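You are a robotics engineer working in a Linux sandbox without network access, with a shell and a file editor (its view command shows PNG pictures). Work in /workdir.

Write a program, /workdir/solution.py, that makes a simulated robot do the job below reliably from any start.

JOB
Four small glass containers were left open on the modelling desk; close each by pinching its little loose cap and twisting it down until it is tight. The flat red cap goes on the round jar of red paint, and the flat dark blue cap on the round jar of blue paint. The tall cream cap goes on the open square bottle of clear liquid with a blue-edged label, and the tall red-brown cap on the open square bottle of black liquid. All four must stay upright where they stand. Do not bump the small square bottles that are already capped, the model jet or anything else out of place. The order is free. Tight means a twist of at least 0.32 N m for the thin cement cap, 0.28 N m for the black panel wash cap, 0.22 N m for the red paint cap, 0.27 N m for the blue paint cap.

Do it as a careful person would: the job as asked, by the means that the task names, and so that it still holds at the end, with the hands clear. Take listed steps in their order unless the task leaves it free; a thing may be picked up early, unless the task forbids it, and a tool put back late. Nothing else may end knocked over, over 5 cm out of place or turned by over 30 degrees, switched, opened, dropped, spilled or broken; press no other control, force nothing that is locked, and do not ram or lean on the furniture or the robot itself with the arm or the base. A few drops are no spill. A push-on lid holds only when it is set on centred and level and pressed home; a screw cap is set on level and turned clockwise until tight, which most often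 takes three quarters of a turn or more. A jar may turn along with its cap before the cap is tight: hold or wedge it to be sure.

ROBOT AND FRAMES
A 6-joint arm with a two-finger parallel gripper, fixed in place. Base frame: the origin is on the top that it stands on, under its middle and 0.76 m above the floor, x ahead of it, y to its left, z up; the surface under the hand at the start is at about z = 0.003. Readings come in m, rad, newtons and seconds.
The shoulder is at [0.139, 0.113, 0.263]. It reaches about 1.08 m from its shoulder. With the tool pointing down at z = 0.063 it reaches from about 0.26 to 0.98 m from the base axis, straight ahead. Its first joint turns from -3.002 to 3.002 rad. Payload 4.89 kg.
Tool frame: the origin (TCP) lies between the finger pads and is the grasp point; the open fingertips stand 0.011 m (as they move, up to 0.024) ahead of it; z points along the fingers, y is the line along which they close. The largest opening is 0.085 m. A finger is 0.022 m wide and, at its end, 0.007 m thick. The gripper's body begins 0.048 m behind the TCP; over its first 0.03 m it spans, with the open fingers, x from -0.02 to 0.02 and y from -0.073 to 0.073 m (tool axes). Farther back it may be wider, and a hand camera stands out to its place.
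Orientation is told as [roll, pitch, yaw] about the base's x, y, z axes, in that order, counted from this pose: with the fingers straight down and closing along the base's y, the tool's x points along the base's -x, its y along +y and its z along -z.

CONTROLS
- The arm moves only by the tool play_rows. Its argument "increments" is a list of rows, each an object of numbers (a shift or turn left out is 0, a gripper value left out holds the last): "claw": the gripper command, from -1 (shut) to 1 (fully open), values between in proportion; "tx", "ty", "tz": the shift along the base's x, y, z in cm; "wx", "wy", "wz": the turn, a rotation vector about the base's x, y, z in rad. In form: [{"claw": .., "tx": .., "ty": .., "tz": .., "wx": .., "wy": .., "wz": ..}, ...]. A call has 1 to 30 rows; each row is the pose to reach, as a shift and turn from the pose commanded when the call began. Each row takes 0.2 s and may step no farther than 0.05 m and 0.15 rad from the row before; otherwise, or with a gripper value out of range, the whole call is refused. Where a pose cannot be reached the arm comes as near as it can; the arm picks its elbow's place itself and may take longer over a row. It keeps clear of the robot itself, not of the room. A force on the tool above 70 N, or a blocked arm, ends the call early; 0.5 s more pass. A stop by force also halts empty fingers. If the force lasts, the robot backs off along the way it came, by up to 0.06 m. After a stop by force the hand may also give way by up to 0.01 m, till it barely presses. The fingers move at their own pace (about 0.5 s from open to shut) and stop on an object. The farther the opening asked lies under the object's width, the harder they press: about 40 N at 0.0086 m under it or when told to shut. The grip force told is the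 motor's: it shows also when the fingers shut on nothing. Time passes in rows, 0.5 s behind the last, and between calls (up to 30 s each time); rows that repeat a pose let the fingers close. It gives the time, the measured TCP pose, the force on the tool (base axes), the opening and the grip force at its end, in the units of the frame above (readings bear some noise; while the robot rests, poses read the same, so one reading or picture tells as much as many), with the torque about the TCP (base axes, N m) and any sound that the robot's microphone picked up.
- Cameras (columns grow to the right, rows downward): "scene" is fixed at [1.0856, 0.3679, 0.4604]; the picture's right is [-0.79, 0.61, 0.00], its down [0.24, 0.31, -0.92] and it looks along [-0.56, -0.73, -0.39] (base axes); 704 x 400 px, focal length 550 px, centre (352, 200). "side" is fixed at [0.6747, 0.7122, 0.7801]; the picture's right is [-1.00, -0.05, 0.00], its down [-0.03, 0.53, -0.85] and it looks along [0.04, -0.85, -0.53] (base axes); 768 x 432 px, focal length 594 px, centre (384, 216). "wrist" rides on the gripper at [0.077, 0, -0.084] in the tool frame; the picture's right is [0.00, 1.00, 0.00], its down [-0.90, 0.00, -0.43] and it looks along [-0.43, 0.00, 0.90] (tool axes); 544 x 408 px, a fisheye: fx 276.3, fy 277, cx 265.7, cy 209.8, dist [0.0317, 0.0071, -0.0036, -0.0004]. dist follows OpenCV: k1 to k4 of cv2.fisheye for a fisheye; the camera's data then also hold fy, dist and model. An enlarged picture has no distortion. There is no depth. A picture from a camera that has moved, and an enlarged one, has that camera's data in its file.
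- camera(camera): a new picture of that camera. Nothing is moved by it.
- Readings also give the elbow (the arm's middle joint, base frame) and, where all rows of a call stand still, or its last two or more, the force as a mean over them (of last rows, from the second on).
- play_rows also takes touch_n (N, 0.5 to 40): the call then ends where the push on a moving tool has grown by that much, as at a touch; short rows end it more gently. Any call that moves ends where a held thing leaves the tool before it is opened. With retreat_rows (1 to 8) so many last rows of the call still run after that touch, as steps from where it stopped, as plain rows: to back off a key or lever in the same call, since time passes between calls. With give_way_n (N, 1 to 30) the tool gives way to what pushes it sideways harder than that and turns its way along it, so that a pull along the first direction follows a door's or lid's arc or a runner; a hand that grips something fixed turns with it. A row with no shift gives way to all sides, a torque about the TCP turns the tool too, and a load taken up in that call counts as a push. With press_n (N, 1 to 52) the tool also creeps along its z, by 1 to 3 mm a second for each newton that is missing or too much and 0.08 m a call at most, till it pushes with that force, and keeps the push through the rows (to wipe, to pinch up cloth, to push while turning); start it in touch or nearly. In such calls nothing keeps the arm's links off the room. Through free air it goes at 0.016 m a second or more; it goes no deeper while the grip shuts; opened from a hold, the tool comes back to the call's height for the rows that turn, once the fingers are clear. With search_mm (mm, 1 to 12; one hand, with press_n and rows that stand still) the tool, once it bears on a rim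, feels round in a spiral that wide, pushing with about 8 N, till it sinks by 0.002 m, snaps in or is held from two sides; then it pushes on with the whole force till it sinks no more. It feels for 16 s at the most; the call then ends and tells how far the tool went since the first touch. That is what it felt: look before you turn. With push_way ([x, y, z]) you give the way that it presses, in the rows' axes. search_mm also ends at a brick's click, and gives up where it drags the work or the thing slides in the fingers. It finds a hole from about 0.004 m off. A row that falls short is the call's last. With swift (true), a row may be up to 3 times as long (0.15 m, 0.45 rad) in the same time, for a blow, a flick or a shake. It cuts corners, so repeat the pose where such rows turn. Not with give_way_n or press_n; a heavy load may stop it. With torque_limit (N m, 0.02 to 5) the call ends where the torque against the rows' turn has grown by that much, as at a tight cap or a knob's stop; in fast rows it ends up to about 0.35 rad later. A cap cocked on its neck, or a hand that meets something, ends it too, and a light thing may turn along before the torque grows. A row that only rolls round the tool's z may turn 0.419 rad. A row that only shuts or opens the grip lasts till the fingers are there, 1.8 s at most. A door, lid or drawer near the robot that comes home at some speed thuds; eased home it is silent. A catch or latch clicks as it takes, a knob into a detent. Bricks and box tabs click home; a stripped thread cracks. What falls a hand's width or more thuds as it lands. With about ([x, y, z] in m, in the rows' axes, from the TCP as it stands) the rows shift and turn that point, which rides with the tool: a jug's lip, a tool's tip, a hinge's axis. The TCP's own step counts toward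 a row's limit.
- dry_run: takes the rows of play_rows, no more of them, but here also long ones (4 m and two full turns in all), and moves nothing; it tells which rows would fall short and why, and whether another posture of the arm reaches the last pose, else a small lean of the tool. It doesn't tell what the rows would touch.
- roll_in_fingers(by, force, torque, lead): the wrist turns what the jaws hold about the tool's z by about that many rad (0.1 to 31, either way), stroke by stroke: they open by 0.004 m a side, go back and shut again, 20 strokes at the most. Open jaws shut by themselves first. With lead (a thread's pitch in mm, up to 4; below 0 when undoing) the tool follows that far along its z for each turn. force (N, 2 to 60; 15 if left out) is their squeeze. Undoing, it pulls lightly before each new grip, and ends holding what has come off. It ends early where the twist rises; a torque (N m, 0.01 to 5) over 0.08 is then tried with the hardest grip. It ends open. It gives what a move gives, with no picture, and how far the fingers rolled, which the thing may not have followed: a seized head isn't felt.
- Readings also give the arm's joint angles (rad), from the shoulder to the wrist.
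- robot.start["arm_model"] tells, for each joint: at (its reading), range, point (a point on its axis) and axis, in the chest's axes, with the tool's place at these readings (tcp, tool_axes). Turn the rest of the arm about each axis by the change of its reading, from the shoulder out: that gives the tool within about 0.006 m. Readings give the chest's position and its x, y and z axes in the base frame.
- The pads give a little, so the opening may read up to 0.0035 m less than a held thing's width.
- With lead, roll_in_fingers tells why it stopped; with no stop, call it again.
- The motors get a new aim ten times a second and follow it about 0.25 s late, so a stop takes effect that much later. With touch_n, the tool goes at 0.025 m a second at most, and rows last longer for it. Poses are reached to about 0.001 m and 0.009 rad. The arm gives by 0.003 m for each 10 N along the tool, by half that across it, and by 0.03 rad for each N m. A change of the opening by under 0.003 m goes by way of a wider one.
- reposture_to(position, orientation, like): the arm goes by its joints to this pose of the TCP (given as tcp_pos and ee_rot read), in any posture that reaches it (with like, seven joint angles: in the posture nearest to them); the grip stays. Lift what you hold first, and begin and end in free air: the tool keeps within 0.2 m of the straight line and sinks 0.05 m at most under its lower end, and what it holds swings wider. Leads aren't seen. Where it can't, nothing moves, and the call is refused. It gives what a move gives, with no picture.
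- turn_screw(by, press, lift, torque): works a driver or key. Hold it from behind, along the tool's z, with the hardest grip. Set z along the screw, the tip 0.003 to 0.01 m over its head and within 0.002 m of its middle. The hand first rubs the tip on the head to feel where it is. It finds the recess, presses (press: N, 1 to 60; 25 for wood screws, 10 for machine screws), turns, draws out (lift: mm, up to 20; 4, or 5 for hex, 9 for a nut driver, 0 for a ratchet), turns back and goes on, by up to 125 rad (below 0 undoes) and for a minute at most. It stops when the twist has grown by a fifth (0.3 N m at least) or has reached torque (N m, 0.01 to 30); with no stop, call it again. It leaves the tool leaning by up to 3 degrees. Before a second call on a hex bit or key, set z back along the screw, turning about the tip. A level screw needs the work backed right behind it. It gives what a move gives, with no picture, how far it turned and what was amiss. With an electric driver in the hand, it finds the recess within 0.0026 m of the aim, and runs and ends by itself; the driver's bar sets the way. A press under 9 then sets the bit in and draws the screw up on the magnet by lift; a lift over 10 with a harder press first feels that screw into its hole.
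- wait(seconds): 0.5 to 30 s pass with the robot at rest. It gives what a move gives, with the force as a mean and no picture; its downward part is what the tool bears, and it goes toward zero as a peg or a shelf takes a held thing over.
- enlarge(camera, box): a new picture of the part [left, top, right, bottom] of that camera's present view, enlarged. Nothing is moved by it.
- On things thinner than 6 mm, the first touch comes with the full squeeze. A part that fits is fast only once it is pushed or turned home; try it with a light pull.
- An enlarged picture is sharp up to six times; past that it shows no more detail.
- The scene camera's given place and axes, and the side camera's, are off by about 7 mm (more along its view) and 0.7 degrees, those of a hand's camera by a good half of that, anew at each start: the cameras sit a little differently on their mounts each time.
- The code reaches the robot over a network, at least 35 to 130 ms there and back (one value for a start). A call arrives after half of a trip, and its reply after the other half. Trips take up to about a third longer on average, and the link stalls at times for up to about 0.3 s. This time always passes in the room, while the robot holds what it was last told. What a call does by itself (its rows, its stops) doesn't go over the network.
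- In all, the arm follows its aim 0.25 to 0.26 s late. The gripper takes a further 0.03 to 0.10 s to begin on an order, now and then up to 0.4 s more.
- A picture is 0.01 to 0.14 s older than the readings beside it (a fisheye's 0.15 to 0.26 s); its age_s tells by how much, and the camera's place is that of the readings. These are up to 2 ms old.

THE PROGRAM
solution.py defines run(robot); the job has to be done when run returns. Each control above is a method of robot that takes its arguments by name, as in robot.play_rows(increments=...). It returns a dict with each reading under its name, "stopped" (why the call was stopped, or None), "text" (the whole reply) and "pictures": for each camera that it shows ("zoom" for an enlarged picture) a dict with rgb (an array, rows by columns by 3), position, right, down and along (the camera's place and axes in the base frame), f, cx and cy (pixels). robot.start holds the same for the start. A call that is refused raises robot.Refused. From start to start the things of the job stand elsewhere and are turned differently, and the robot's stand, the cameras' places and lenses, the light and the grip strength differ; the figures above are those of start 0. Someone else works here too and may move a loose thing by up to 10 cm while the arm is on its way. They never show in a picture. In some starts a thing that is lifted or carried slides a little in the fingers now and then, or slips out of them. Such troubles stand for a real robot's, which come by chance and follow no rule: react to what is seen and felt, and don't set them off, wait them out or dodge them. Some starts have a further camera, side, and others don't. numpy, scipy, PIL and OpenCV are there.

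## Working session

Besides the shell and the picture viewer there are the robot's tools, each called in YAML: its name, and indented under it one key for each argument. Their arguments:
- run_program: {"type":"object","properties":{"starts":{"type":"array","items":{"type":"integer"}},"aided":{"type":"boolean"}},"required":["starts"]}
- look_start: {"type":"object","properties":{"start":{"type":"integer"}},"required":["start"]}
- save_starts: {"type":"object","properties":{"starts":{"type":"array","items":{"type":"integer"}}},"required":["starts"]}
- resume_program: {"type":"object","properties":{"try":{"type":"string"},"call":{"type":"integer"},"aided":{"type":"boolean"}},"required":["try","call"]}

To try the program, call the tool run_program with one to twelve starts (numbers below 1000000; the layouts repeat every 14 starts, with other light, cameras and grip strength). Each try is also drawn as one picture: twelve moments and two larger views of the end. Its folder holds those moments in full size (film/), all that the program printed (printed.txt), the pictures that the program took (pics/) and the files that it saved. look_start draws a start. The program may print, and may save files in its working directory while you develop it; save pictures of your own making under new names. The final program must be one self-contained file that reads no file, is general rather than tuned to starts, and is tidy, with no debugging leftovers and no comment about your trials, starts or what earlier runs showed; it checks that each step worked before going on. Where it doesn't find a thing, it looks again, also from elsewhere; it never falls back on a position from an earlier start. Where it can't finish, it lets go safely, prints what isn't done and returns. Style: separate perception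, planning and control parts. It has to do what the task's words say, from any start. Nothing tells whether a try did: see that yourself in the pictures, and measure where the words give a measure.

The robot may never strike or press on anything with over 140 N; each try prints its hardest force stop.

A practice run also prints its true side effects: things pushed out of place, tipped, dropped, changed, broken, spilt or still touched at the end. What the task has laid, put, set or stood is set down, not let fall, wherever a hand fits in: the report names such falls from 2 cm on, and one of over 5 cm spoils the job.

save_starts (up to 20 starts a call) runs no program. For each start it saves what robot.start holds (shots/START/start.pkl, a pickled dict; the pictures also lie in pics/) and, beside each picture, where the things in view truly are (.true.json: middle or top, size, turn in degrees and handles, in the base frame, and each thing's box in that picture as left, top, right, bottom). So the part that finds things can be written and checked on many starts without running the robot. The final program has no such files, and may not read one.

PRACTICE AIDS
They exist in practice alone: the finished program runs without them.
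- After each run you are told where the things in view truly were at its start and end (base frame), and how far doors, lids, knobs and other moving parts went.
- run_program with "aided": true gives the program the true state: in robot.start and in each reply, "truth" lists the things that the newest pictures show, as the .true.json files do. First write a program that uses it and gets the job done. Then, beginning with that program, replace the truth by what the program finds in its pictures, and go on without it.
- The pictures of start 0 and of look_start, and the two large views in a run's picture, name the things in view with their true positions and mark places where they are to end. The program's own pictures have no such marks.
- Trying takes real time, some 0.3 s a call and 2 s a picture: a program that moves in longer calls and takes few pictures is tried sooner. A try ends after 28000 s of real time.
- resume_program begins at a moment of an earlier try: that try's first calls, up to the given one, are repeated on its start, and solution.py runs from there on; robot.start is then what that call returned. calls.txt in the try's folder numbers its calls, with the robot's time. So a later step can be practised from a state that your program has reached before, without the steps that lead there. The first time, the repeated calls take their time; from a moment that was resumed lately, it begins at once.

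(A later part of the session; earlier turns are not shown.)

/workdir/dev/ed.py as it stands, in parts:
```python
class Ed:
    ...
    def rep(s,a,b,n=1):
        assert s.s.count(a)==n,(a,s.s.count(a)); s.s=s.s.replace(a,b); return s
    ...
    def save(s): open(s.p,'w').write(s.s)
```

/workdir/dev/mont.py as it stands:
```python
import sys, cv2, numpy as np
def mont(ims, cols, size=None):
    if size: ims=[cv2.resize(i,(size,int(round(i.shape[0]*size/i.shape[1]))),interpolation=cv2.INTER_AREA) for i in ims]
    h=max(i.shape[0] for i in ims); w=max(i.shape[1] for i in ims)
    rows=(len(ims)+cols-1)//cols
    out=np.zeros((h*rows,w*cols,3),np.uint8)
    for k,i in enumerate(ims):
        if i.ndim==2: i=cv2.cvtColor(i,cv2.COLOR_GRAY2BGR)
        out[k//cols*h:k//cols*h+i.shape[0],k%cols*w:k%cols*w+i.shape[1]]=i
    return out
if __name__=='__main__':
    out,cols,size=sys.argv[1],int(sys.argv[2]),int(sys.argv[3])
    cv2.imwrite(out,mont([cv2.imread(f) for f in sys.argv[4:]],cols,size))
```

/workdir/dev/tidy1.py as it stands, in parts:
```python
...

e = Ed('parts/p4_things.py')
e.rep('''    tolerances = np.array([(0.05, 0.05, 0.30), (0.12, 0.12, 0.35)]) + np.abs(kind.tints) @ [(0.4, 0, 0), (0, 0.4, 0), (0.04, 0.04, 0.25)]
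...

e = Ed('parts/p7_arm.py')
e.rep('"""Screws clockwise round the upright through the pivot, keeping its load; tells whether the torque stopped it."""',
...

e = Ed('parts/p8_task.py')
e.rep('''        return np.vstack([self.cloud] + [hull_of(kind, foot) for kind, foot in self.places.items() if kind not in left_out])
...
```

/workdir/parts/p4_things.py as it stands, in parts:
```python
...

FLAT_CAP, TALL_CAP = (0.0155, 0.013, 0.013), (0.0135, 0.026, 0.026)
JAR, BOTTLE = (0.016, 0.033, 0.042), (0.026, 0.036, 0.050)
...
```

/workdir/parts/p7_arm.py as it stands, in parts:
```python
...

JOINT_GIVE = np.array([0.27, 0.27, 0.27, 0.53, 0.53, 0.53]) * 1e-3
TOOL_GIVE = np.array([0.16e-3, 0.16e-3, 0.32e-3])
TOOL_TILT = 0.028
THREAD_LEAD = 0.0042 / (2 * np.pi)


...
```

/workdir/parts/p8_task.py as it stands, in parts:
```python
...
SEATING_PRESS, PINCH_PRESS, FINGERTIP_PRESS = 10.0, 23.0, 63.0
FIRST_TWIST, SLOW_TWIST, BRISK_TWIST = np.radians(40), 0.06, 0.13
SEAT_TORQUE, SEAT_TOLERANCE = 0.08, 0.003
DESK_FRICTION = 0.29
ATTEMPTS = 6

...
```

```bash
cd /workdir && cat > dev/tidy2.py <<'EOF'
import sys; sys.path.insert(0, 'dev')
from ed import Ed
e = Ed('parts/p7_arm.py')
e.rep('''JOINT_GIVE = np.array([0.27, 0.27, 0.27, 0.53, 0.53, 0.53]) * 1e-3
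TOOL_GIVE = np.array([0.16e-3, 0.16e-3, 0.32e-3])
TOOL_TILT = 0.028
THREAD_LEAD = 0.0042 / (2 * np.pi)
''', '''JOINT_GIVE = np.array([0.27, 0.27, 0.27, 0.53, 0.53, 0.53]) * 1e-3  # rad per N m, at each joint
TOOL_GIVE = np.array([0.16e-3, 0.16e-3, 0.32e-3])  # m per N, along the tool's axes
TOOL_TILT = 0.028  # rad per N m
THREAD_LEAD = 0.0042 / (2 * np.pi)  # m per rad
''')
e.save()
e = Ed('parts/p8_task.py')
e.rep('''FIRST_TWIST, SLOW_TWIST, BRISK_TWIST = np.radians(40), 0.06, 0.13
SEAT_TORQUE, SEAT_TOLERANCE = 0.08, 0.003
DESK_FRICTION = 0.29
''', '''FIRST_TWIST = np.radians(40)
SLOW_TWIST, BRISK_TWIST = 0.06, 0.13  # rad per row
SEAT_TORQUE, SEAT_TOLERANCE = 0.08, 0.003  # N m, m
DESK_FRICTION = 0.29
''')
e.save()
e = Ed('parts/p4_things.py')
e.rep('''FLAT_CAP, TALL_CAP = (0.0155''', '''# Sizes are (radius, height of the shoulder, full height).
FLAT_CAP, TALL_CAP = (0.0155''')
e.save()
EOF
cp solution.py tmp/t1.py; python dev/tidy2.py && sh build.sh && python dev/lint.py tmp/t1.py; grep -n "#" solution.py | grep -v "=====" | cut -c1-140; grep -n -i "start\b\|trial\|run \|debug\|open(" solution.py | cut -c1-140; (OMP_NUM_THREADS=1 timeout 550 python dev/mock.py 3 slip=1 move=1 > tmp/m1.txt 2>&1 &  OMP_NUM_THREADS=1 timeout 550 python dev/t34.py 1004 > tmp/m2.txt 2>&1; wait); tail -12 tmp/m1.txt | cut -c1-200; tail -8 tmp/m2.txt | cut -c1-200
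```

```text
lines 1723 over 120: 0 max 120
--- 
+++ 
@@ -896 +896,2 @@
-FIRST_TWIST, SLOW_TWIST, BRISK_TWIST = (np.radians(40), 0.06, 0.13)
+FIRST_TWIST = np.radians(40)
+SLOW_TWIST, BRISK_TWIST = (0.06, 0.13)
25:# Geometry: rotations, cameras, and the shapes of the arm and the hand
201:# Balls that cover the hand, in the tool's axes: (y, z, radius) along a finger, and (x, y, z, radius) for the whole.
286:# Perception of the room: the desk lamp and the work mat
289:# The shape of the lamp, about the spot under its shade: two arms of twin rods, and the shade.
442:# Perception of depth: the mount of the hand's camera and the shape of the clutter
593:# Perception of the things of the job: round outlines at known heights, told apart by colour
621:# Sizes are (radius, height of the shoulder, full height).
761:# Planning: clearance, routes and the poses to look and to work from
960:# Control: the arm, the fingers and the hand's camera
963:JOINT_GIVE = np.array([0.27, 0.27, 0.27, 0.53, 0.53, 0.53]) * 1e-3  # rad per N m, at each joint
964:TOOL_GIVE = np.array([0.16e-3, 0.16e-3, 0.32e-3])  # m per N, along the tool's axes
965:TOOL_TILT = 0.028  # rad per N m
966:THREAD_LEAD = 0.0042 / (2 * np.pi)  # m per rad
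1154:# The task: looking round, and closing one container after the other
1163:SLOW_TWIST, BRISK_TWIST = 0.06, 0.13  # rad per row
1164:SEAT_TORQUE, SEAT_TOLERANCE = 0.08, 0.003  # N m, m
214:    def __init__(self, start):
215:        model = start["arm_model"]
216:        chest, chest_axes = np.array(start["chest position"]), np.array(start["chest axes"]).T
813:def plan_route(obstacles, start, goal):
815:    route = np.array([start, goal])
834:    routes = start + np.array([0, 0.1, 0.5, 0.9, 1])[None, :, None] * (goal - start)
978:        self.linkage = Linkage(robot.start)
980:        self._read(robot.start)
1122:        self.in_tool = View(arm.robot.start["pictures"]["wrist"])
1144:        cameras = arm.robot.start["pictures"]
1177:        self.first_views = self.eye.all_round(arm.robot.start["pictures"])
1417:        """How far the hand has turned clockwise from the start of its stance."""
   FAULT slip
thin cement: a move was cut short (held thing left)
   FAULT move
thin cement: the thin cement has been moved
red paint jar: closed and tight
blue paint jar: closed and tight
black panel wash: closed and tight
thin cement: closed and tight
calls 288 tight [0.292, 0.292, 0.36, 0.4] held None z 0.283
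```

```bash
cd /workdir && head -30 dev/t34.py | cut -c1-200; cat tmp/m2.txt | head
```

```text
import sys; sys.path.insert(0,'/workdir/dev')
from load import *
import time
np.set_printoptions(precision=3,suppress=True,linewidth=200)
noside=sys.argv[1]=='noside'
for n in map(int,sys.argv[2:]):
    s=start_of(n)
    if noside:
        if 'side' not in s['pictures']: continue
        s['pictures'].pop('side')
    class R:
        start=s
        class Refused(Exception): pass
    t=time.time()
    arm=Arm(R); sc=Scout(arm)
    views=sc.first_views; mat=find_mat(views,0.0); lamp=mat and find_lamp(views,*mat)
    if lamp is None: print(n,n%14,list(s['pictures']),'NO LAMP',mat); continue
    err=(lamp-true_lamp(n)); err[2]=wrap(err[2])
    sc.mat,sc.lamp=mat[0],lamp
    true=Obstacles(arm.linkage,true_lamp(n),true_wall(n),ceiling=0.0)
    toward=unit(at_height(lamp,0.0)-sc.mat); sc._map_roughly(min(TALLEST_CLUTTER,arm.position[2]-0.05))
    goal=plan_view(sc.obstacles,sc.eye.in_tool.position,sc.mat+0.32*toward+0.24*UP,0.42,np.arctan2(toward[1],toward[0])-0.3,-0.9,0.05)
    route=None if goal is None else plan_route(sc.obstacles,arm.posture(),goal)
    if route is None: print(n,n%14,len(s['pictures']),'lamp err',err*1000,'NO ROUTE',goal,'start room',sc.obstacles.of_posture(arm.posture()[None]),true.of_posture(arm.posture()[None])); continue
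    P=along_route(route,300)[0]; p,a=arm.linkage.pose(P)
    d=np.linalg.norm(Rotation.from_matrix(a[1:]@np.swapaxes(a[:-1],1,2)).as_rotvec(),axis=1)
    room=true.of_posture(P)
    print(n,n%14,len(s['pictures']),'lamp err',(err*1000).round(),'corners',len(route),'true room start %.0f min %.0f'%(room[0]*1000,room.min()*1000),'step %.3f %.4f'%(d.max(),np.linalg.norm(np.diff(p
```

```bash
cd /workdir && echo 'wrap = lambda a: (a + np.pi) % (2 * np.pi) - np.pi' >> dev/load.py && OMP_NUM_THREADS=1 timeout 500 python dev/t34.py side 1004 1013 1007 2>&1 | cut -c1-200; md5sum solution.py; cp solution.py tmp/final_v1.py; df -h /workdir | tail -1
```

```text
1004 10 ['scene', 'wrist', 'side'] NO LAMP (array([ 0.68 , -0.155,  0.   ]), np.float64(3.141592653589793))
1013 5 3 lamp err [ 4. -3.  0.] corners 5 true room start 3 min 3 step 0.013 0.0005 10s
1007 13 3 lamp err [-3. -2.  3.] corners 2 true room start 35 min 35 step 0.009 0.0015 5s
11375d9bdab987ac8ea43147aff9edea  solution.py
/dev/vda        252G  3.2G   78G   4% /
```

run_program:
  starts: [121,122,123,124,125,126,127]

```text
start 121: the program ran to its end; ended at 1535 s after 811 calls; force stops 2, the hardest at 70 N; side effects: none; picture: runs/043_start121/film.png
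truly, at the start (base frame, m): black panel wash middle [0.622, -0.363, 0.028], turned 76.0 degrees; thin cement middle [0.817, -0.407, 0.028], turned -103.0 degrees; red paint jar middle [0.664, -0.475, 0.024], turned 88.0 degrees; blue paint jar middle [0.756, -0.41, 0.024], turned -146.0 degrees; grey panel wash middle [0.6, -0.43, 0.028], turned -150.0 degrees; desk lamp arm middle [0.204, -0.402, 0.309], turned to 0.0 degrees (shut 0.0, open 75.0); desk lamp plug middle [0.04, -0.574, 0.155], turned -180.0 degrees; desk lamp shade middle [0.395, -0.19, 0.283], turned to 0.0 degrees (shut 0.0, open 45.0); transport box lid middle [-0.105, -0.37, 0.114], turned 180.0 degrees; parts tray middle [0.245, -0.33, 0.012], turned 180.0 degrees; desk lamp cord middle [0.072, -0.555, 0.034]; sponge middle [0.2, -0.205, 0.019]; paint dish middle [0.3, -0.43, 0.013], turned 180.0 degrees; desk lamp key middle [0.2, -0.543, 0.012], slid to -0.0 (shut 0.0, open 0.002)
truly, at the end (base frame, m): black panel wash middle [0.619, -0.353, 0.028], turned 81.0 degrees; thin cement middle [0.815, -0.402, 0.028], turned -102.0 degrees; red paint jar middle [0.666, -0.471, 0.024], turned 76.0 degrees; blue paint jar middle [0.707, -0.394, 0.024], turned -163.0 degrees; grey panel wash middle [0.6, -0.43, 0.028], turned -150.0 degrees; model jet middle [0.686, -0.159, 0.075], turned -150.0 degrees; port wing middle [0.567, -0.087, 0.072], turned -138.0 degrees; starboard wing middle [0.69, -0.298, 0.072], turned 18.0 degrees; missile pylon middle [0.72, -0.105, 0.031], turned -136.0 degrees; port wheel middle [0.613, -0.144, 0.035], turned -150.0 degrees; turntable plate middle [0.697, -0.162, 0.02], turned to 0.0 degrees (shut 0.0, open 360.0); paint turntable middle [0.697, -0.162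, 0.009], turned 180.0 degrees; work mat middle [0.679, -0.148, 0.004], turned 180.0 degrees; port tailplane middle [0.519, -0.177, 0.061], turned to 0.0 degrees (shut 0.0, open 16.0); starboard tailplane middle [0.589, -0.296, 0.061], turned to 0.0 degrees (shut 0.0, open 16.0); cockpit canopy middle [0.64, -0.044, 0.012], turned 172.0 degrees
truly, parts that move: desk lamp arm turns from 0 (shut) to 75 (open) degrees: 0 at the start, 0 to 0 on the way, 0 at the end; desk lamp shade turns from 0 (shut) to 45 (open) degrees: 0 at the start, 0 to 0 on the way, 0 at the end; desk lamp key slides from 0 (shut) to 2 (open) mm: -0 at the start, -0 to -0 on the way, -0 at the end; port tailplane turns from 0 (shut) to 16 (open) degrees: 0 at the start, 0 to 0 on the way, 0 at the end; starboard tailplane turns from 0 (shut) to 16 (open) degrees: 0 at the start, 0 to 0 on the way, 0 at the end; turntable plate turns from 0 (shut) to 360 (open) degrees: -0 at the start, -0 to -0 on the way, 0 at the end; port wing spar turns from 48 (shut) to 0 (open) degrees: 0 at the start, 0 to 0 on the way, 0 at the end; speaker key slides from 0 (shut) to 2 (open) mm: -0 at the start, -0 to -0 on the way, -0 at the end
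Trying again: play_rows was refused (row 1 steps farther than a row can; nothing moved)
blue paint jar: the blue paint jar has been moved
red paint jar: closed and tight
blue paint jar: closed and tight
black panel wash: closed and tight
thin cement: closed and tight

start 122: the program ran to its end; ended at 1285 s after 690 calls; force stops 0; side effects: none; picture: runs/043_start122/film.png
truly, at the start (base frame, m): black panel wash middle [0.792, -0.352, 0.028], turned -20.0 degrees; thin cement middle [0.78, -0.475, 0.028], turned 166.0 degrees; red paint jar middle [0.698, -0.412, 0.024], turned -85.0 degrees; blue paint jar middle [0.874, -0.366, 0.024], turned 173.0 degrees; grey panel wash middle [0.6, -0.43, 0.028], turned -150.0 degrees; desk lamp shade middle [0.395, -0.19, 0.283], turned to 0.0 degrees (shut 0.0, open 45.0); port wing middle [0.567, -0.087, 0.072], turned -138.0 degrees; masking marker middle [0.343, -0.073, 0.009], turned -180.0 degrees; cockpit canopy middle [0.64, -0.044, 0.012], turned 172.0 degrees; port tailplane middle [0.519, -0.177, 0.061], turned to 0.0 degrees (shut 0.0, open 16.0); port wheel middle [0.613, -0.144, 0.035], turned -150.0 degrees; lid middle [0.293, -0.092, 0.009], turned 179.0 degrees; model jet middle [0.686, -0.159, 0.075], turned -150.0 degrees; missile pylon middle [0.72, -0.105, 0.031], turned -136.0 degrees
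truly, at the end (base frame, m): black panel wash middle [0.79, -0.352, 0.028], turned -16.0 degrees; thin cement middle [0.778, -0.471, 0.028], turned 171.0 degrees; red paint jar middle [0.697, -0.412, 0.024], turned -94.0 degrees; blue paint jar middle [0.872, -0.366, 0.024], turned 152.0 degrees; grey panel wash middle [0.6, -0.43, 0.028], turned -150.0 degrees; model jet middle [0.686, -0.159, 0.075], turned -150.0 degrees; port wing middle [0.567, -0.087, 0.072], turned -138.0 degrees; starboard wing middle [0.69, -0.298, 0.072], turned 18.0 degrees; missile pylon middle [0.72, -0.105, 0.031], turned -136.0 degrees; port wheel middle [0.613, -0.144, 0.035], turned -150.0 degrees; turntable plate middle [0.697, -0.162, 0.02], turned to 0.0 degrees (shut 0.0, open 360.0); paint turntable middle [0.697, -0.162, 0.009], turned -180.0 degrees; work mat middle [0.679, -0.148, 0.004], turned -180.0 degrees; port tailplane middle [0.519, -0.177, 0.061], turned to 0.0 degrees (shut 0.0, open 16.0); starboard tailplane middle [0.589, -0.296, 0.061], turned to 0.0 degrees (shut 0.0, open 16.0); cockpit canopy middle [0.64, -0.044, 0.012], turned 173.0 degrees
truly, parts that move: desk lamp shade turns from 0 (shut) to 45 (open) degrees: 0 at the start, 0 to 0 on the way, 0 at the end; port tailplane turns from 0 (shut) to 16 (open) degrees: 0 at the start, 0 to 0 on the way, 0 at the end; starboard tailplane turns from 0 (shut) to 16 (open) degrees: 0 at the start, 0 to 0 on the way, 0 at the end; turntable plate turns from 0 (shut) to 360 (open) degrees: -0 at the start, -0 to -0 on the way, 0 at the end; port wing spar turns from 48 (shut) to 0 (open) degrees: 0 at the start, 0 to 0 on the way, 0 at the end; speaker key slides from 0 (shut) to 2 (open) mm: -0 at the start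, -0 to -0 on the way, -0 at the end; airbrush trigger slides from 0 (shut) to 3 (open) mm: -0 at the start, -0 to -0 on the way, -0 at the end
red paint jar: closed and tight
blue paint jar: closed and tight
black panel wash: closed and tight
thin cement: closed and tight

start 123: the program ran to its end; ended at 1277 s after 675 calls; force stops 0; side effects: none; picture: runs/043_start123/film.png
truly, at the start (base frame, m): black panel wash middle [0.792, -0.356, 0.028], turned -176.0 degrees; thin cement middle [0.659, -0.44, 0.028], turned -3.0 degrees; red paint jar middle [0.615, -0.368, 0.024], turned -30.0 degrees; blue paint jar middle [0.89, -0.33, 0.024], turned 180.0 degrees; grey panel wash middle [0.6, -0.43, 0.028], turned -150.0 degrees; desk lamp arm middle [0.204, -0.402, 0.309], turned to 0.0 degrees (shut 0.0, open 75.0); desk lamp plug middle [0.04, -0.574, 0.155], turned -180.0 degrees; desk lamp shade middle [0.395, -0.19, 0.283], turned to 0.0 degrees (shut 0.0, open 45.0); paint dish middle [0.3, -0.43, 0.013], turned 180.0 degrees; desk lamp key middle [0.2, -0.543, 0.012], slid to -0.0 (shut 0.0, open 0.002); pipette middle [0.449, -0.461, 0.036], turned -90.0 degrees; pipette middle [0.444, -0.444, 0.039], turned 135.0 degrees; pipette middle [0.442, -0.487, 0.029], turned -97.0 degrees; pipette middle [0.453, -0.481, 0.033], turned -89.0 degrees; pipette middle [0.441, -0.478, 0.024], turned -93.0 degrees; pipette middle [0.444, -0.457, 0.026], turned -93.0 degrees
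truly, at the end (base frame, m): black panel wash middle [0.79, -0.355, 0.028], turned -174.0 degrees; thin cement middle [0.654, -0.435, 0.028], turned 2.0 degrees; red paint jar middle [0.612, -0.365, 0.024], turned -40.0 degrees; blue paint jar middle [0.89, -0.33, 0.024], turned 162.0 degrees; grey panel wash middle [0.6, -0.43, 0.028], turned -150.0 degrees; model jet middle [0.686, -0.159, 0.075], turned -150.0 degrees; starboard wing middle [0.69, -0.298, 0.072], turned 18.0 degrees; port wing middle [0.567, -0.087, 0.072], turned -138.0 degrees; missile pylon middle [0.72, -0.105, 0.031], turned -136.0 degrees; port wheel middle [0.613, -0.144, 0.035], turned -150.0 degrees; turntable plate middle [0.697, -0.162, 0.02], turned to -0.0 degrees (shut 0.0, open 360.0); paint turntable middle [0.697, -0.162, 0.009], turned 180.0 degrees; starboard tailplane middle [0.589, -0.296, 0.061], turned to 0.0 degrees (shut 0.0, open 16.0); work mat middle [0.679, -0.148, 0.004], turned 180.0 degrees; port tailplane middle [0.519, -0.177, 0.061], turned to 0.0 degrees (shut 0.0, open 16.0); desk lamp shade middle [0.395, -0.19, 0.283], turned to 0.0 degrees (shut 0.0, open 45.0)
truly, parts that move: desk lamp arm turns from 0 (shut) to 75 (open) degrees: 0 at the start, 0 to 0 on the way, 0 at the end; desk lamp shade turns from 0 (shut) to 45 (open) degrees: 0 at the start, 0 to 0 on the way, 0 at the end; desk lamp key slides from 0 (shut) to 2 (open) mm: -0 at the start, -0 to -0 on the way, -0 at the end; port tailplane turns from 0 (shut) to 16 (open) degrees: 0 at the start, 0 to 0 on the way, 0 at the end; starboard tailplane turns from 0 (shut) to 16 (open) degrees: 0 at the start, 0 to 0 on the way, 0 at the end; turntable plate turns from 0 (shut) to 360 (open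) degrees: -0 at the start, -0 to -0 on the way, -0 at the end; port wing spar turns from 48 (shut) to 0 (open) degrees: 0 at the start, 0 to 0 on the way, 0 at the end; airbrush trigger slides from 0 (shut) to 3 (open) mm: -0 at the start, -0 to -0 on the way, -0 at the end
red paint jar: closed and tight
blue paint jar: closed and tight
black panel wash: closed and tight
thin cement: closed and tight

start 124: the program ran to its end; ended at 1225 s after 624 calls; force stops 0; side effects: none; picture: runs/043_start124/film.png
truly, at the start (base frame, m): black panel wash middle [0.774, -0.375, 0.028], turned 13.0 degrees; thin cement middle [0.628, -0.357, 0.028], turned 154.0 degrees; red paint jar middle [0.748, -0.455, 0.024], turned 73.0 degrees; blue paint jar middle [0.89, -0.33, 0.024], turned 180.0 degrees; grey panel wash middle [0.6, -0.43, 0.028], turned -150.0 degrees; port wing middle [0.567, -0.087, 0.072], turned -138.0 degrees; port wing spar middle [0.603, -0.113, 0.072], turned to 0.0 degrees (shut 48.0, open 0.0); cockpit canopy middle [0.64, -0.044, 0.012], turned 172.0 degrees; desk lamp shade middle [0.395, -0.19, 0.283], turned to 0.0 degrees (shut 0.0, open 45.0); masking marker middle [0.343, -0.073, 0.009], turned -180.0 degrees; port wheel middle [0.613, -0.144, 0.035], turned -150.0 degrees; port tailplane middle [0.519, -0.177, 0.061], turned to 0.0 degrees (shut 0.0, open 16.0); missile pylon middle [0.72, -0.105, 0.031], turned -136.0 degrees; model jet middle [0.686, -0.159, 0.075], turned -150.0 degrees; red paint cap middle [0.8, -0.04, 0.012], turned 180.0 degrees; work mat middle [0.679, -0.148, 0.004], turned 180.0 degrees
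truly, at the end (base frame, m): black panel wash middle [0.772, -0.376, 0.028], turned 17.0 degrees; thin cement middle [0.627, -0.356, 0.028], turned 157.0 degrees; red paint jar middle [0.747, -0.455, 0.024], turned 62.0 degrees; blue paint jar middle [0.892, -0.332, 0.024], turned 162.0 degrees; grey panel wash middle [0.6, -0.43, 0.028], turned -150.0 degrees; model jet middle [0.686, -0.159, 0.075], turned -150.0 degrees; starboard wing middle [0.69, -0.298, 0.072], turned 18.0 degrees; port wing middle [0.567, -0.087, 0.072], turned -138.0 degrees; missile pylon middle [0.72, -0.105, 0.031], turned -136.0 degrees; port wheel middle [0.613, -0.144, 0.035], turned -150.0 degrees; turntable plate middle [0.697, -0.162, 0.02], turned to -0.0 degrees (shut 0.0, open 360.0); paint turntable middle [0.697, -0.162, 0.009], turned 180.0 degrees; work mat middle [0.679, -0.148, 0.004], turned 180.0 degrees; starboard tailplane middle [0.589, -0.296, 0.061], turned to 0.0 degrees (shut 0.0, open 16.0); port tailplane middle [0.519, -0.177, 0.061], turned to 0.0 degrees (shut 0.0, open 16.0); cockpit canopy middle [0.64, -0.044, 0.012], turned 172.0 degrees
truly, parts that move: port wing spar turns from 48 (shut) to 0 (open) degrees: 0 at the start, 0 to 0 on the way, 0 at the end; desk lamp shade turns from 0 (shut) to 45 (open) degrees: 0 at the start, 0 to 0 on the way, 0 at the end; port tailplane turns from 0 (shut) to 16 (open) degrees: 0 at the start, 0 to 0 on the way, 0 at the end; starboard tailplane turns from 0 (shut) to 16 (open) degrees: 0 at the start, 0 to 0 on the way, 0 at the end; turntable plate turns from 0 (shut) to 360 (open) degrees: -0 at the start, -0 to -0 on the way, -0 at the end; airbrush trigger slides from 0 (shut) to 3 (open) mm: -0 at the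 start, -0 to -0 on the way, -0 at the end; speaker key slides from 0 (shut) to 2 (open) mm: -0 at the start, -0 to -0 on the way, -0 at the end; starboard wing spar turns from 48 (shut) to 0 (open) degrees: 0 at the start, 0 to 0 on the way, 0 at the end
red paint jar: closed and tight
blue paint jar: closed and tight
black panel wash: closed and tight
thin cement: closed and tight

start 125: the program ran to its end; ended at 1376 s after 710 calls; force stops 0; side effects: none; picture: runs/043_start125/film.png
truly, at the start (base frame, m): black panel wash middle [0.8, 0.261, 0.028], turned -167.0 degrees; thin cement middle [0.842, 0.203, 0.028], turned -175.0 degrees; red paint jar middle [0.658, 0.091, 0.024], turned -23.0 degrees; blue paint jar middle [0.863, 0.396, 0.024], turned -135.0 degrees; grey panel wash middle [0.728, 0.12, 0.028], turned -105.0 degrees; desk lamp shade middle [0.413, 0.145, 0.283], turned to 0.0 degrees (shut 0.0, open 45.0); desk lamp arm middle [0.429, -0.14, 0.309], turned to 0.0 degrees (shut 0.0, open 75.0); sponge middle [0.286, -0.004, 0.019]; lid middle [0.273, 0.142, 0.009], turned -136.0 degrees; masking marker middle [0.294, 0.191, 0.009], turned -135.0 degrees; sanding block middle [0.382, 0.064, 0.011], turned -45.0 degrees
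truly, at the end (base frame, m): black panel wash middle [0.8, 0.26, 0.028], turned -165.0 degrees; thin cement middle [0.839, 0.203, 0.028], turned -170.0 degrees; red paint jar middle [0.655, 0.092, 0.024], turned -31.0 degrees; blue paint jar middle [0.858, 0.397, 0.024], turned -152.0 degrees; grey panel wash middle [0.728, 0.12, 0.028], turned -105.0 degrees; model jet middle [0.598, 0.372, 0.075], turned -105.0 degrees; port wing middle [0.462, 0.339, 0.072], turned -93.0 degrees; starboard wing middle [0.699, 0.277, 0.072], turned 63.0 degrees; missile pylon middle [0.583, 0.435, 0.031], turned -91.0 degrees; port wheel middle [0.535, 0.332, 0.035], turned -105.0 degrees; turntable plate middle [0.607, 0.378, 0.02], turned to -0.0 degrees (shut 0.0, open 360.0); paint turntable middle [0.607, 0.378, 0.009], turned -135.0 degrees; work mat middle [0.585, 0.375, 0.004], turned -135.0 degrees; port tailplane middle [0.492, 0.242, 0.061], turned to 0.0 degrees (shut 0.0, open 16.0); starboard tailplane middle [0.626, 0.207, 0.061], turned to 0.0 degrees (shut 0.0, open 16.0); cockpit canopy middle [0.484, 0.421, 0.012], turned -143.0 degrees
truly, parts that move: desk lamp shade turns from 0 (shut) to 45 (open) degrees: 0 at the start, 0 to 0 on the way, 0 at the end; desk lamp arm turns from 0 (shut) to 75 (open) degrees: 0 at the start, 0 to 0 on the way, 0 at the end; port tailplane turns from 0 (shut) to 16 (open) degrees: 0 at the start, 0 to 0 on the way, 0 at the end; starboard tailplane turns from 0 (shut) to 16 (open) degrees: 0 at the start, 0 to 0 on the way, 0 at the end; turntable plate turns from 0 (shut) to 360 (open) degrees: -0 at the start, -0 to -0 on the way, -0 at the end; port wing spar turns from 48 (shut) to 0 (open) degrees: 0 at the start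, 0 to 0 on the way, 0 at the end; airbrush trigger slides from 0 (shut) to 3 (open) mm: -0 at the start, -0 to -0 on the way, -0 at the end
red paint jar: closed and tight
blue paint jar: closed and tight
black panel wash: closed and tight
thin cement: closed and tight

start 126: the program ran to its end; ended at 1370 s after 729 calls; force stops 0; side effects: none; picture: runs/043_start126/film.png
truly, at the start (base frame, m): black panel wash middle [0.828, -0.458, 0.028], turned -56.0 degrees; thin cement middle [0.811, -0.384, 0.028], turned 128.0 degrees; red paint jar middle [0.694, -0.382, 0.024], turned 23.0 degrees; blue paint jar middle [0.89, -0.33, 0.024], turned 180.0 degrees; grey panel wash middle [0.6, -0.43, 0.028], turned -150.0 degrees; starboard tailplane middle [0.589, -0.296, 0.061], turned to 0.0 degrees (shut 0.0, open 16.0); starboard wing middle [0.69, -0.298, 0.072], turned 18.0 degrees; desk lamp shade middle [0.395, -0.19, 0.283], turned to 0.0 degrees (shut 0.0, open 45.0); model jet middle [0.686, -0.159, 0.075], turned -150.0 degrees; port tailplane middle [0.519, -0.177, 0.061], turned to 0.0 degrees (shut 0.0, open 16.0); grey panel wash cap middle [0.6, -0.43, 0.056], turned -150.0 degrees; port wing middle [0.567, -0.087, 0.072], turned -138.0 degrees; port wheel middle [0.613, -0.144, 0.035], turned -150.0 degrees; turntable plate middle [0.697, -0.162, 0.02], turned to -0.0 degrees (shut 0.0, open 360.0); paint turntable middle [0.697, -0.162, 0.009], turned -180.0 degrees; work mat middle [0.679, -0.148, 0.004], turned 180.0 degrees
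truly, at the end (base frame, m): black panel wash middle [0.826, -0.457, 0.028], turned -52.0 degrees; thin cement middle [0.807, -0.381, 0.028], turned 132.0 degrees; red paint jar middle [0.69, -0.377, 0.024], turned 11.0 degrees; blue paint jar middle [0.89, -0.329, 0.024], turned 163.0 degrees; grey panel wash middle [0.6, -0.43, 0.028], turned -150.0 degrees; model jet middle [0.686, -0.159, 0.075], turned -150.0 degrees; port wing middle [0.567, -0.087, 0.072], turned -138.0 degrees; starboard wing middle [0.69, -0.298, 0.072], turned 18.0 degrees; missile pylon middle [0.72, -0.105, 0.031], turned -136.0 degrees; port wheel middle [0.613, -0.144, 0.035], turned -150.0 degrees; turntable plate middle [0.697, -0.162, 0.02], turned to -0.0 degrees (shut 0.0, open 360.0); paint turntable middle [0.697, -0.162, 0.009], turned -180.0 degrees; work mat middle [0.679, -0.148, 0.004], turned -180.0 degrees; port tailplane middle [0.519, -0.177, 0.061], turned to 0.0 degrees (shut 0.0, open 16.0); starboard tailplane middle [0.589, -0.296, 0.061], turned to 0.0 degrees (shut 0.0, open 16.0); cockpit canopy middle [0.64, -0.044, 0.012], turned 173.0 degrees
truly, parts that move: starboard tailplane turns from 0 (shut) to 16 (open) degrees: 0 at the start, 0 to 0 on the way, 0 at the end; desk lamp shade turns from 0 (shut) to 45 (open) degrees: 0 at the start, 0 to 0 on the way, 0 at the end; port tailplane turns from 0 (shut) to 16 (open) degrees: 0 at the start, 0 to 0 on the way, 0 at the end; turntable plate turns from 0 (shut) to 360 (open) degrees: -0 at the start, -0 to -0 on the way, -0 at the end; port wing spar turns from 48 (shut) to 0 (open) degrees: 0 at the start, 0 to 0 on the way, 0 at the end; airbrush trigger slides from 0 (shut) to 3 (open) mm: -0 at the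 start, -0 to -0 on the way, -0 at the end; speaker key slides from 0 (shut) to 2 (open) mm: -0 at the start, -0 to -0 on the way, -0 at the end
red paint jar: closed and tight
blue paint jar: closed and tight
black panel wash: closed and tight
thin cement: closed and tight

start 127: the program ran to its end; ended at 1495 s after 817 calls; force stops 0; side effects: none; picture: runs/043_start127/film.png
truly, at the start (base frame, m): black panel wash middle [0.772, -0.445, 0.028], turned -167.0 degrees; thin cement middle [0.698, -0.439, 0.028], turned -98.0 degrees; red paint jar middle [0.66, -0.354, 0.024], turned 23.0 degrees; blue paint jar middle [0.834, -0.456, 0.024], turned -48.0 degrees; grey panel wash middle [0.6, -0.43, 0.028], turned -150.0 degrees; port wing middle [0.567, -0.087, 0.072], turned -138.0 degrees; masking marker middle [0.343, -0.073, 0.009], turned -180.0 degrees; desk lamp shade middle [0.395, -0.19, 0.283], turned to 0.0 degrees (shut 0.0, open 45.0); cockpit canopy middle [0.64, -0.044, 0.012], turned 172.0 degrees; lid middle [0.293, -0.092, 0.009], turned 179.0 degrees; port tailplane middle [0.519, -0.177, 0.061], turned to 0.0 degrees (shut 0.0, open 16.0); port wheel middle [0.613, -0.144, 0.035], turned -150.0 degrees; missile pylon middle [0.72, -0.105, 0.031], turned -136.0 degrees; model jet middle [0.686, -0.159, 0.075], turned -150.0 degrees
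truly, at the end (base frame, m): black panel wash middle [0.772, -0.442, 0.028], turned -159.0 degrees; thin cement middle [0.695, -0.434, 0.028], turned -92.0 degrees; red paint jar middle [0.659, -0.355, 0.024], turned 14.0 degrees; blue paint jar middle [0.836, -0.455, 0.024], turned -66.0 degrees; grey panel wash middle [0.6, -0.43, 0.028], turned -150.0 degrees; model jet middle [0.686, -0.159, 0.075], turned -150.0 degrees; port wing middle [0.567, -0.087, 0.072], turned -138.0 degrees; starboard wing middle [0.69, -0.298, 0.072], turned 18.0 degrees; port wheel middle [0.613, -0.144, 0.035], turned -150.0 degrees; missile pylon middle [0.72, -0.105, 0.031], turned -136.0 degrees; turntable plate middle [0.697, -0.162, 0.02], turned to -0.0 degrees (shut 0.0, open 360.0); paint turntable middle [0.697, -0.162, 0.009], turned 180.0 degrees; port tailplane middle [0.519, -0.177, 0.061], turned to 0.0 degrees (shut 0.0, open 16.0); starboard tailplane middle [0.589, -0.296, 0.061], turned to 0.0 degrees (shut 0.0, open 16.0); work mat middle [0.679, -0.148, 0.004], turned 180.0 degrees; desk lamp shade middle [0.395, -0.19, 0.283], turned to 0.0 degrees (shut 0.0, open 45.0)
truly, parts that move: desk lamp shade turns from 0 (shut) to 45 (open) degrees: 0 at the start, 0 to 0 on the way, 0 at the end; port tailplane turns from 0 (shut) to 16 (open) degrees: 0 at the start, 0 to 0 on the way, 0 at the end; starboard tailplane turns from 0 (shut) to 16 (open) degrees: 0 at the start, 0 to 0 on the way, 0 at the end; turntable plate turns from 0 (shut) to 360 (open) degrees: -0 at the start, -0 to -0 on the way, -0 at the end; port wing spar turns from 48 (shut) to 0 (open) degrees: 0 at the start, 0 to 0 on the way, 0 at the end; airbrush trigger slides from 0 (shut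) to 3 (open) mm: -0 at the start, -0 to -0 on the way, -0 at the end; speaker key slides from 0 (shut) to 2 (open) mm: -0 at the start, -0 to -0 on the way, -0 at the end; starboard wing spar turns from 48 (shut) to 0 (open) degrees: 0 at the start, 0 to 0 on the way, 0 at the end
red paint jar: closed and tight
blue paint jar: closed and tight
black panel wash: closed and tight
thin cement: closed and tight
```

```bash
cd /workdir; head -30 runs/043_start121/calls.txt | cut -c1-220; grep -n -i "refus\|limit" runs/043_start121/calls.txt | grep -v torque_limit | cut -c1-220 | head; python dev/ends.py runs/043_start*; cat dev/ends.py
```

```text
1 6.2 s play_rows
2 10.0 s play_rows
3 15.4 s play_rows
4 24.2 s play_rows
5 25.2 s play_rows
6 25.3 s camera
7 25.4 s camera
8 25.5 s camera
9 35.5 s play_rows
10 35.6 s camera
11 35.6 s camera
12 35.7 s camera
13 46.6 s play_rows
14 46.7 s camera
15 48.2 s play_rows
16 48.3 s camera
17 49.8 s play_rows
18 49.9 s camera
19 51.4 s play_rows
20 51.5 s camera
21 53.0 s play_rows
22 53.0 s camera
23 54.5 s play_rows
24 54.6 s camera
25 56.1 s play_rows
26 56.2 s camera
27 61.1 s play_rows
28 63.5 s play_rows
29 63.6 s camera
30 65.1 s play_rows
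# the last scene frame of each try, cropped round the four containers
import sys,glob,cv2,json,numpy as np,re
sys.path.insert(0,'/workdir/dev')
from load import *
ims=[]
for run in sys.argv[1:]:
    n=int(run.split('start')[1]); fs=sorted(glob.glob(run+'/film/*.png'))
    f=[x for x in fs if 'end' not in x][-1]; im=cv2.imread(f)[...,::-1]
    p=json.load(open(run+'/pics/000_scene.json')); p['rgb']=cv2.imread(run+'/pics/000_scene.png'); v=View(p)
    px=v.project(desk(n,[[0.5,-0.4,0.0],[0.94,-0.33,0],[0.85,-0.48,0.09],[0.6,-0.45,0.09],[0.88,-0.2,0]]))*im.shape[1]/v.size[0]
    c=(px.min(0)+px.max(0))/2; w=max(np.ptp(px[:,0])+40,2*np.ptp(px[:,1])+20); x0,y0=int(max(c[0]-w/2,0)),int(max(c[1]-w/4,0))
    t=cv2.resize(im[y0:y0+int(w/2),x0:x0+int(w)],(760,380),interpolation=cv2.INTER_CUBIC).copy(); cv2.putText(t,str(n),(5,25),0,0.9,(255,255,0),2); ims.append(t)
grid_of(ims,2,'/workdir/tmp/a.png')
```

View /workdir/runs/043_start121/film.png

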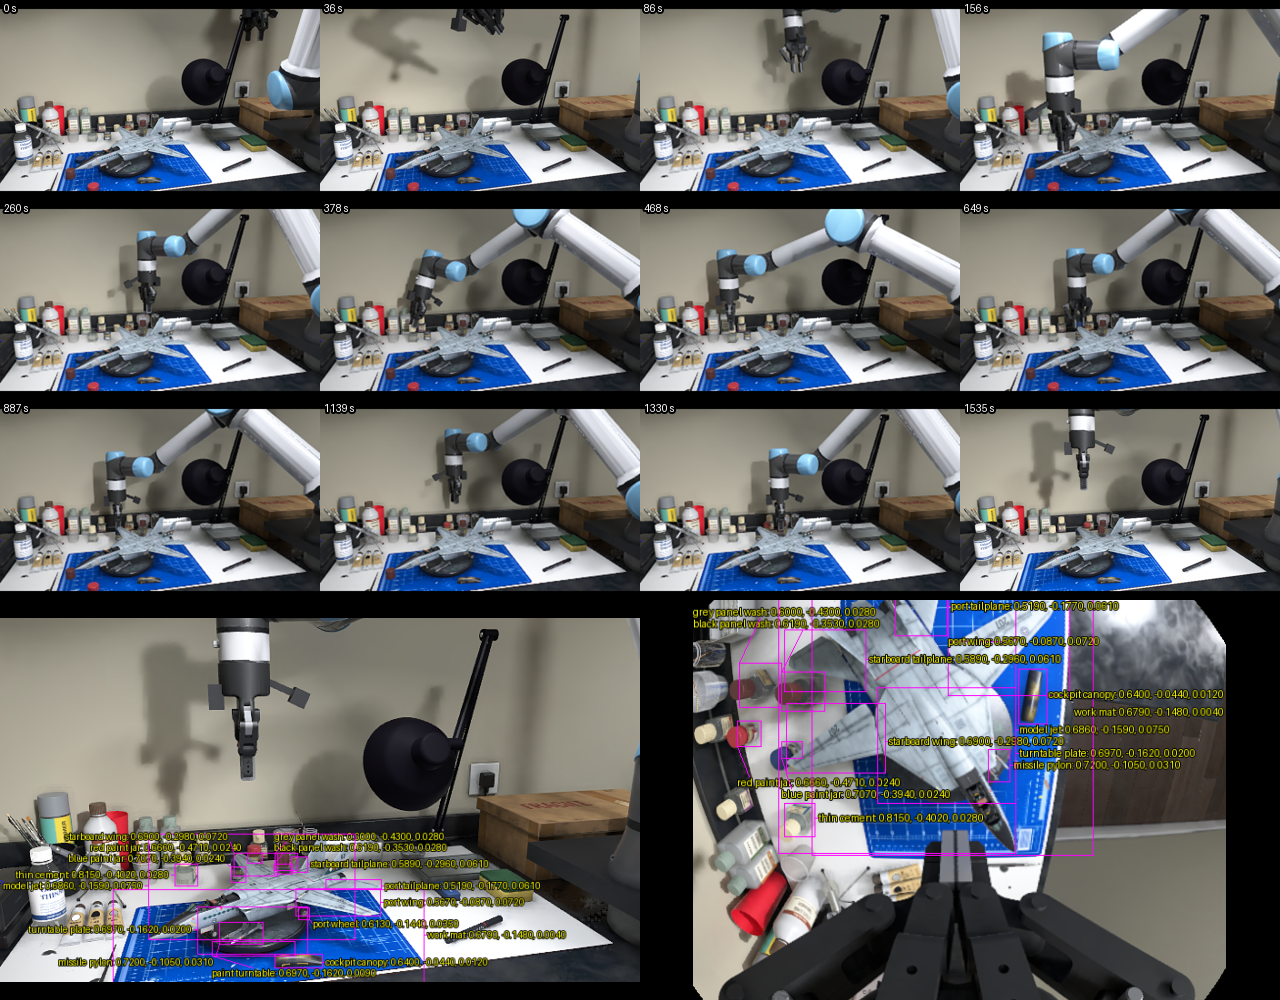

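save_starts:
  starts: [121]

```text
shots/121: start.pkl, pics/000_scene.true.json, pics/000_wrist.true.json, pics/000_side.true.json
```

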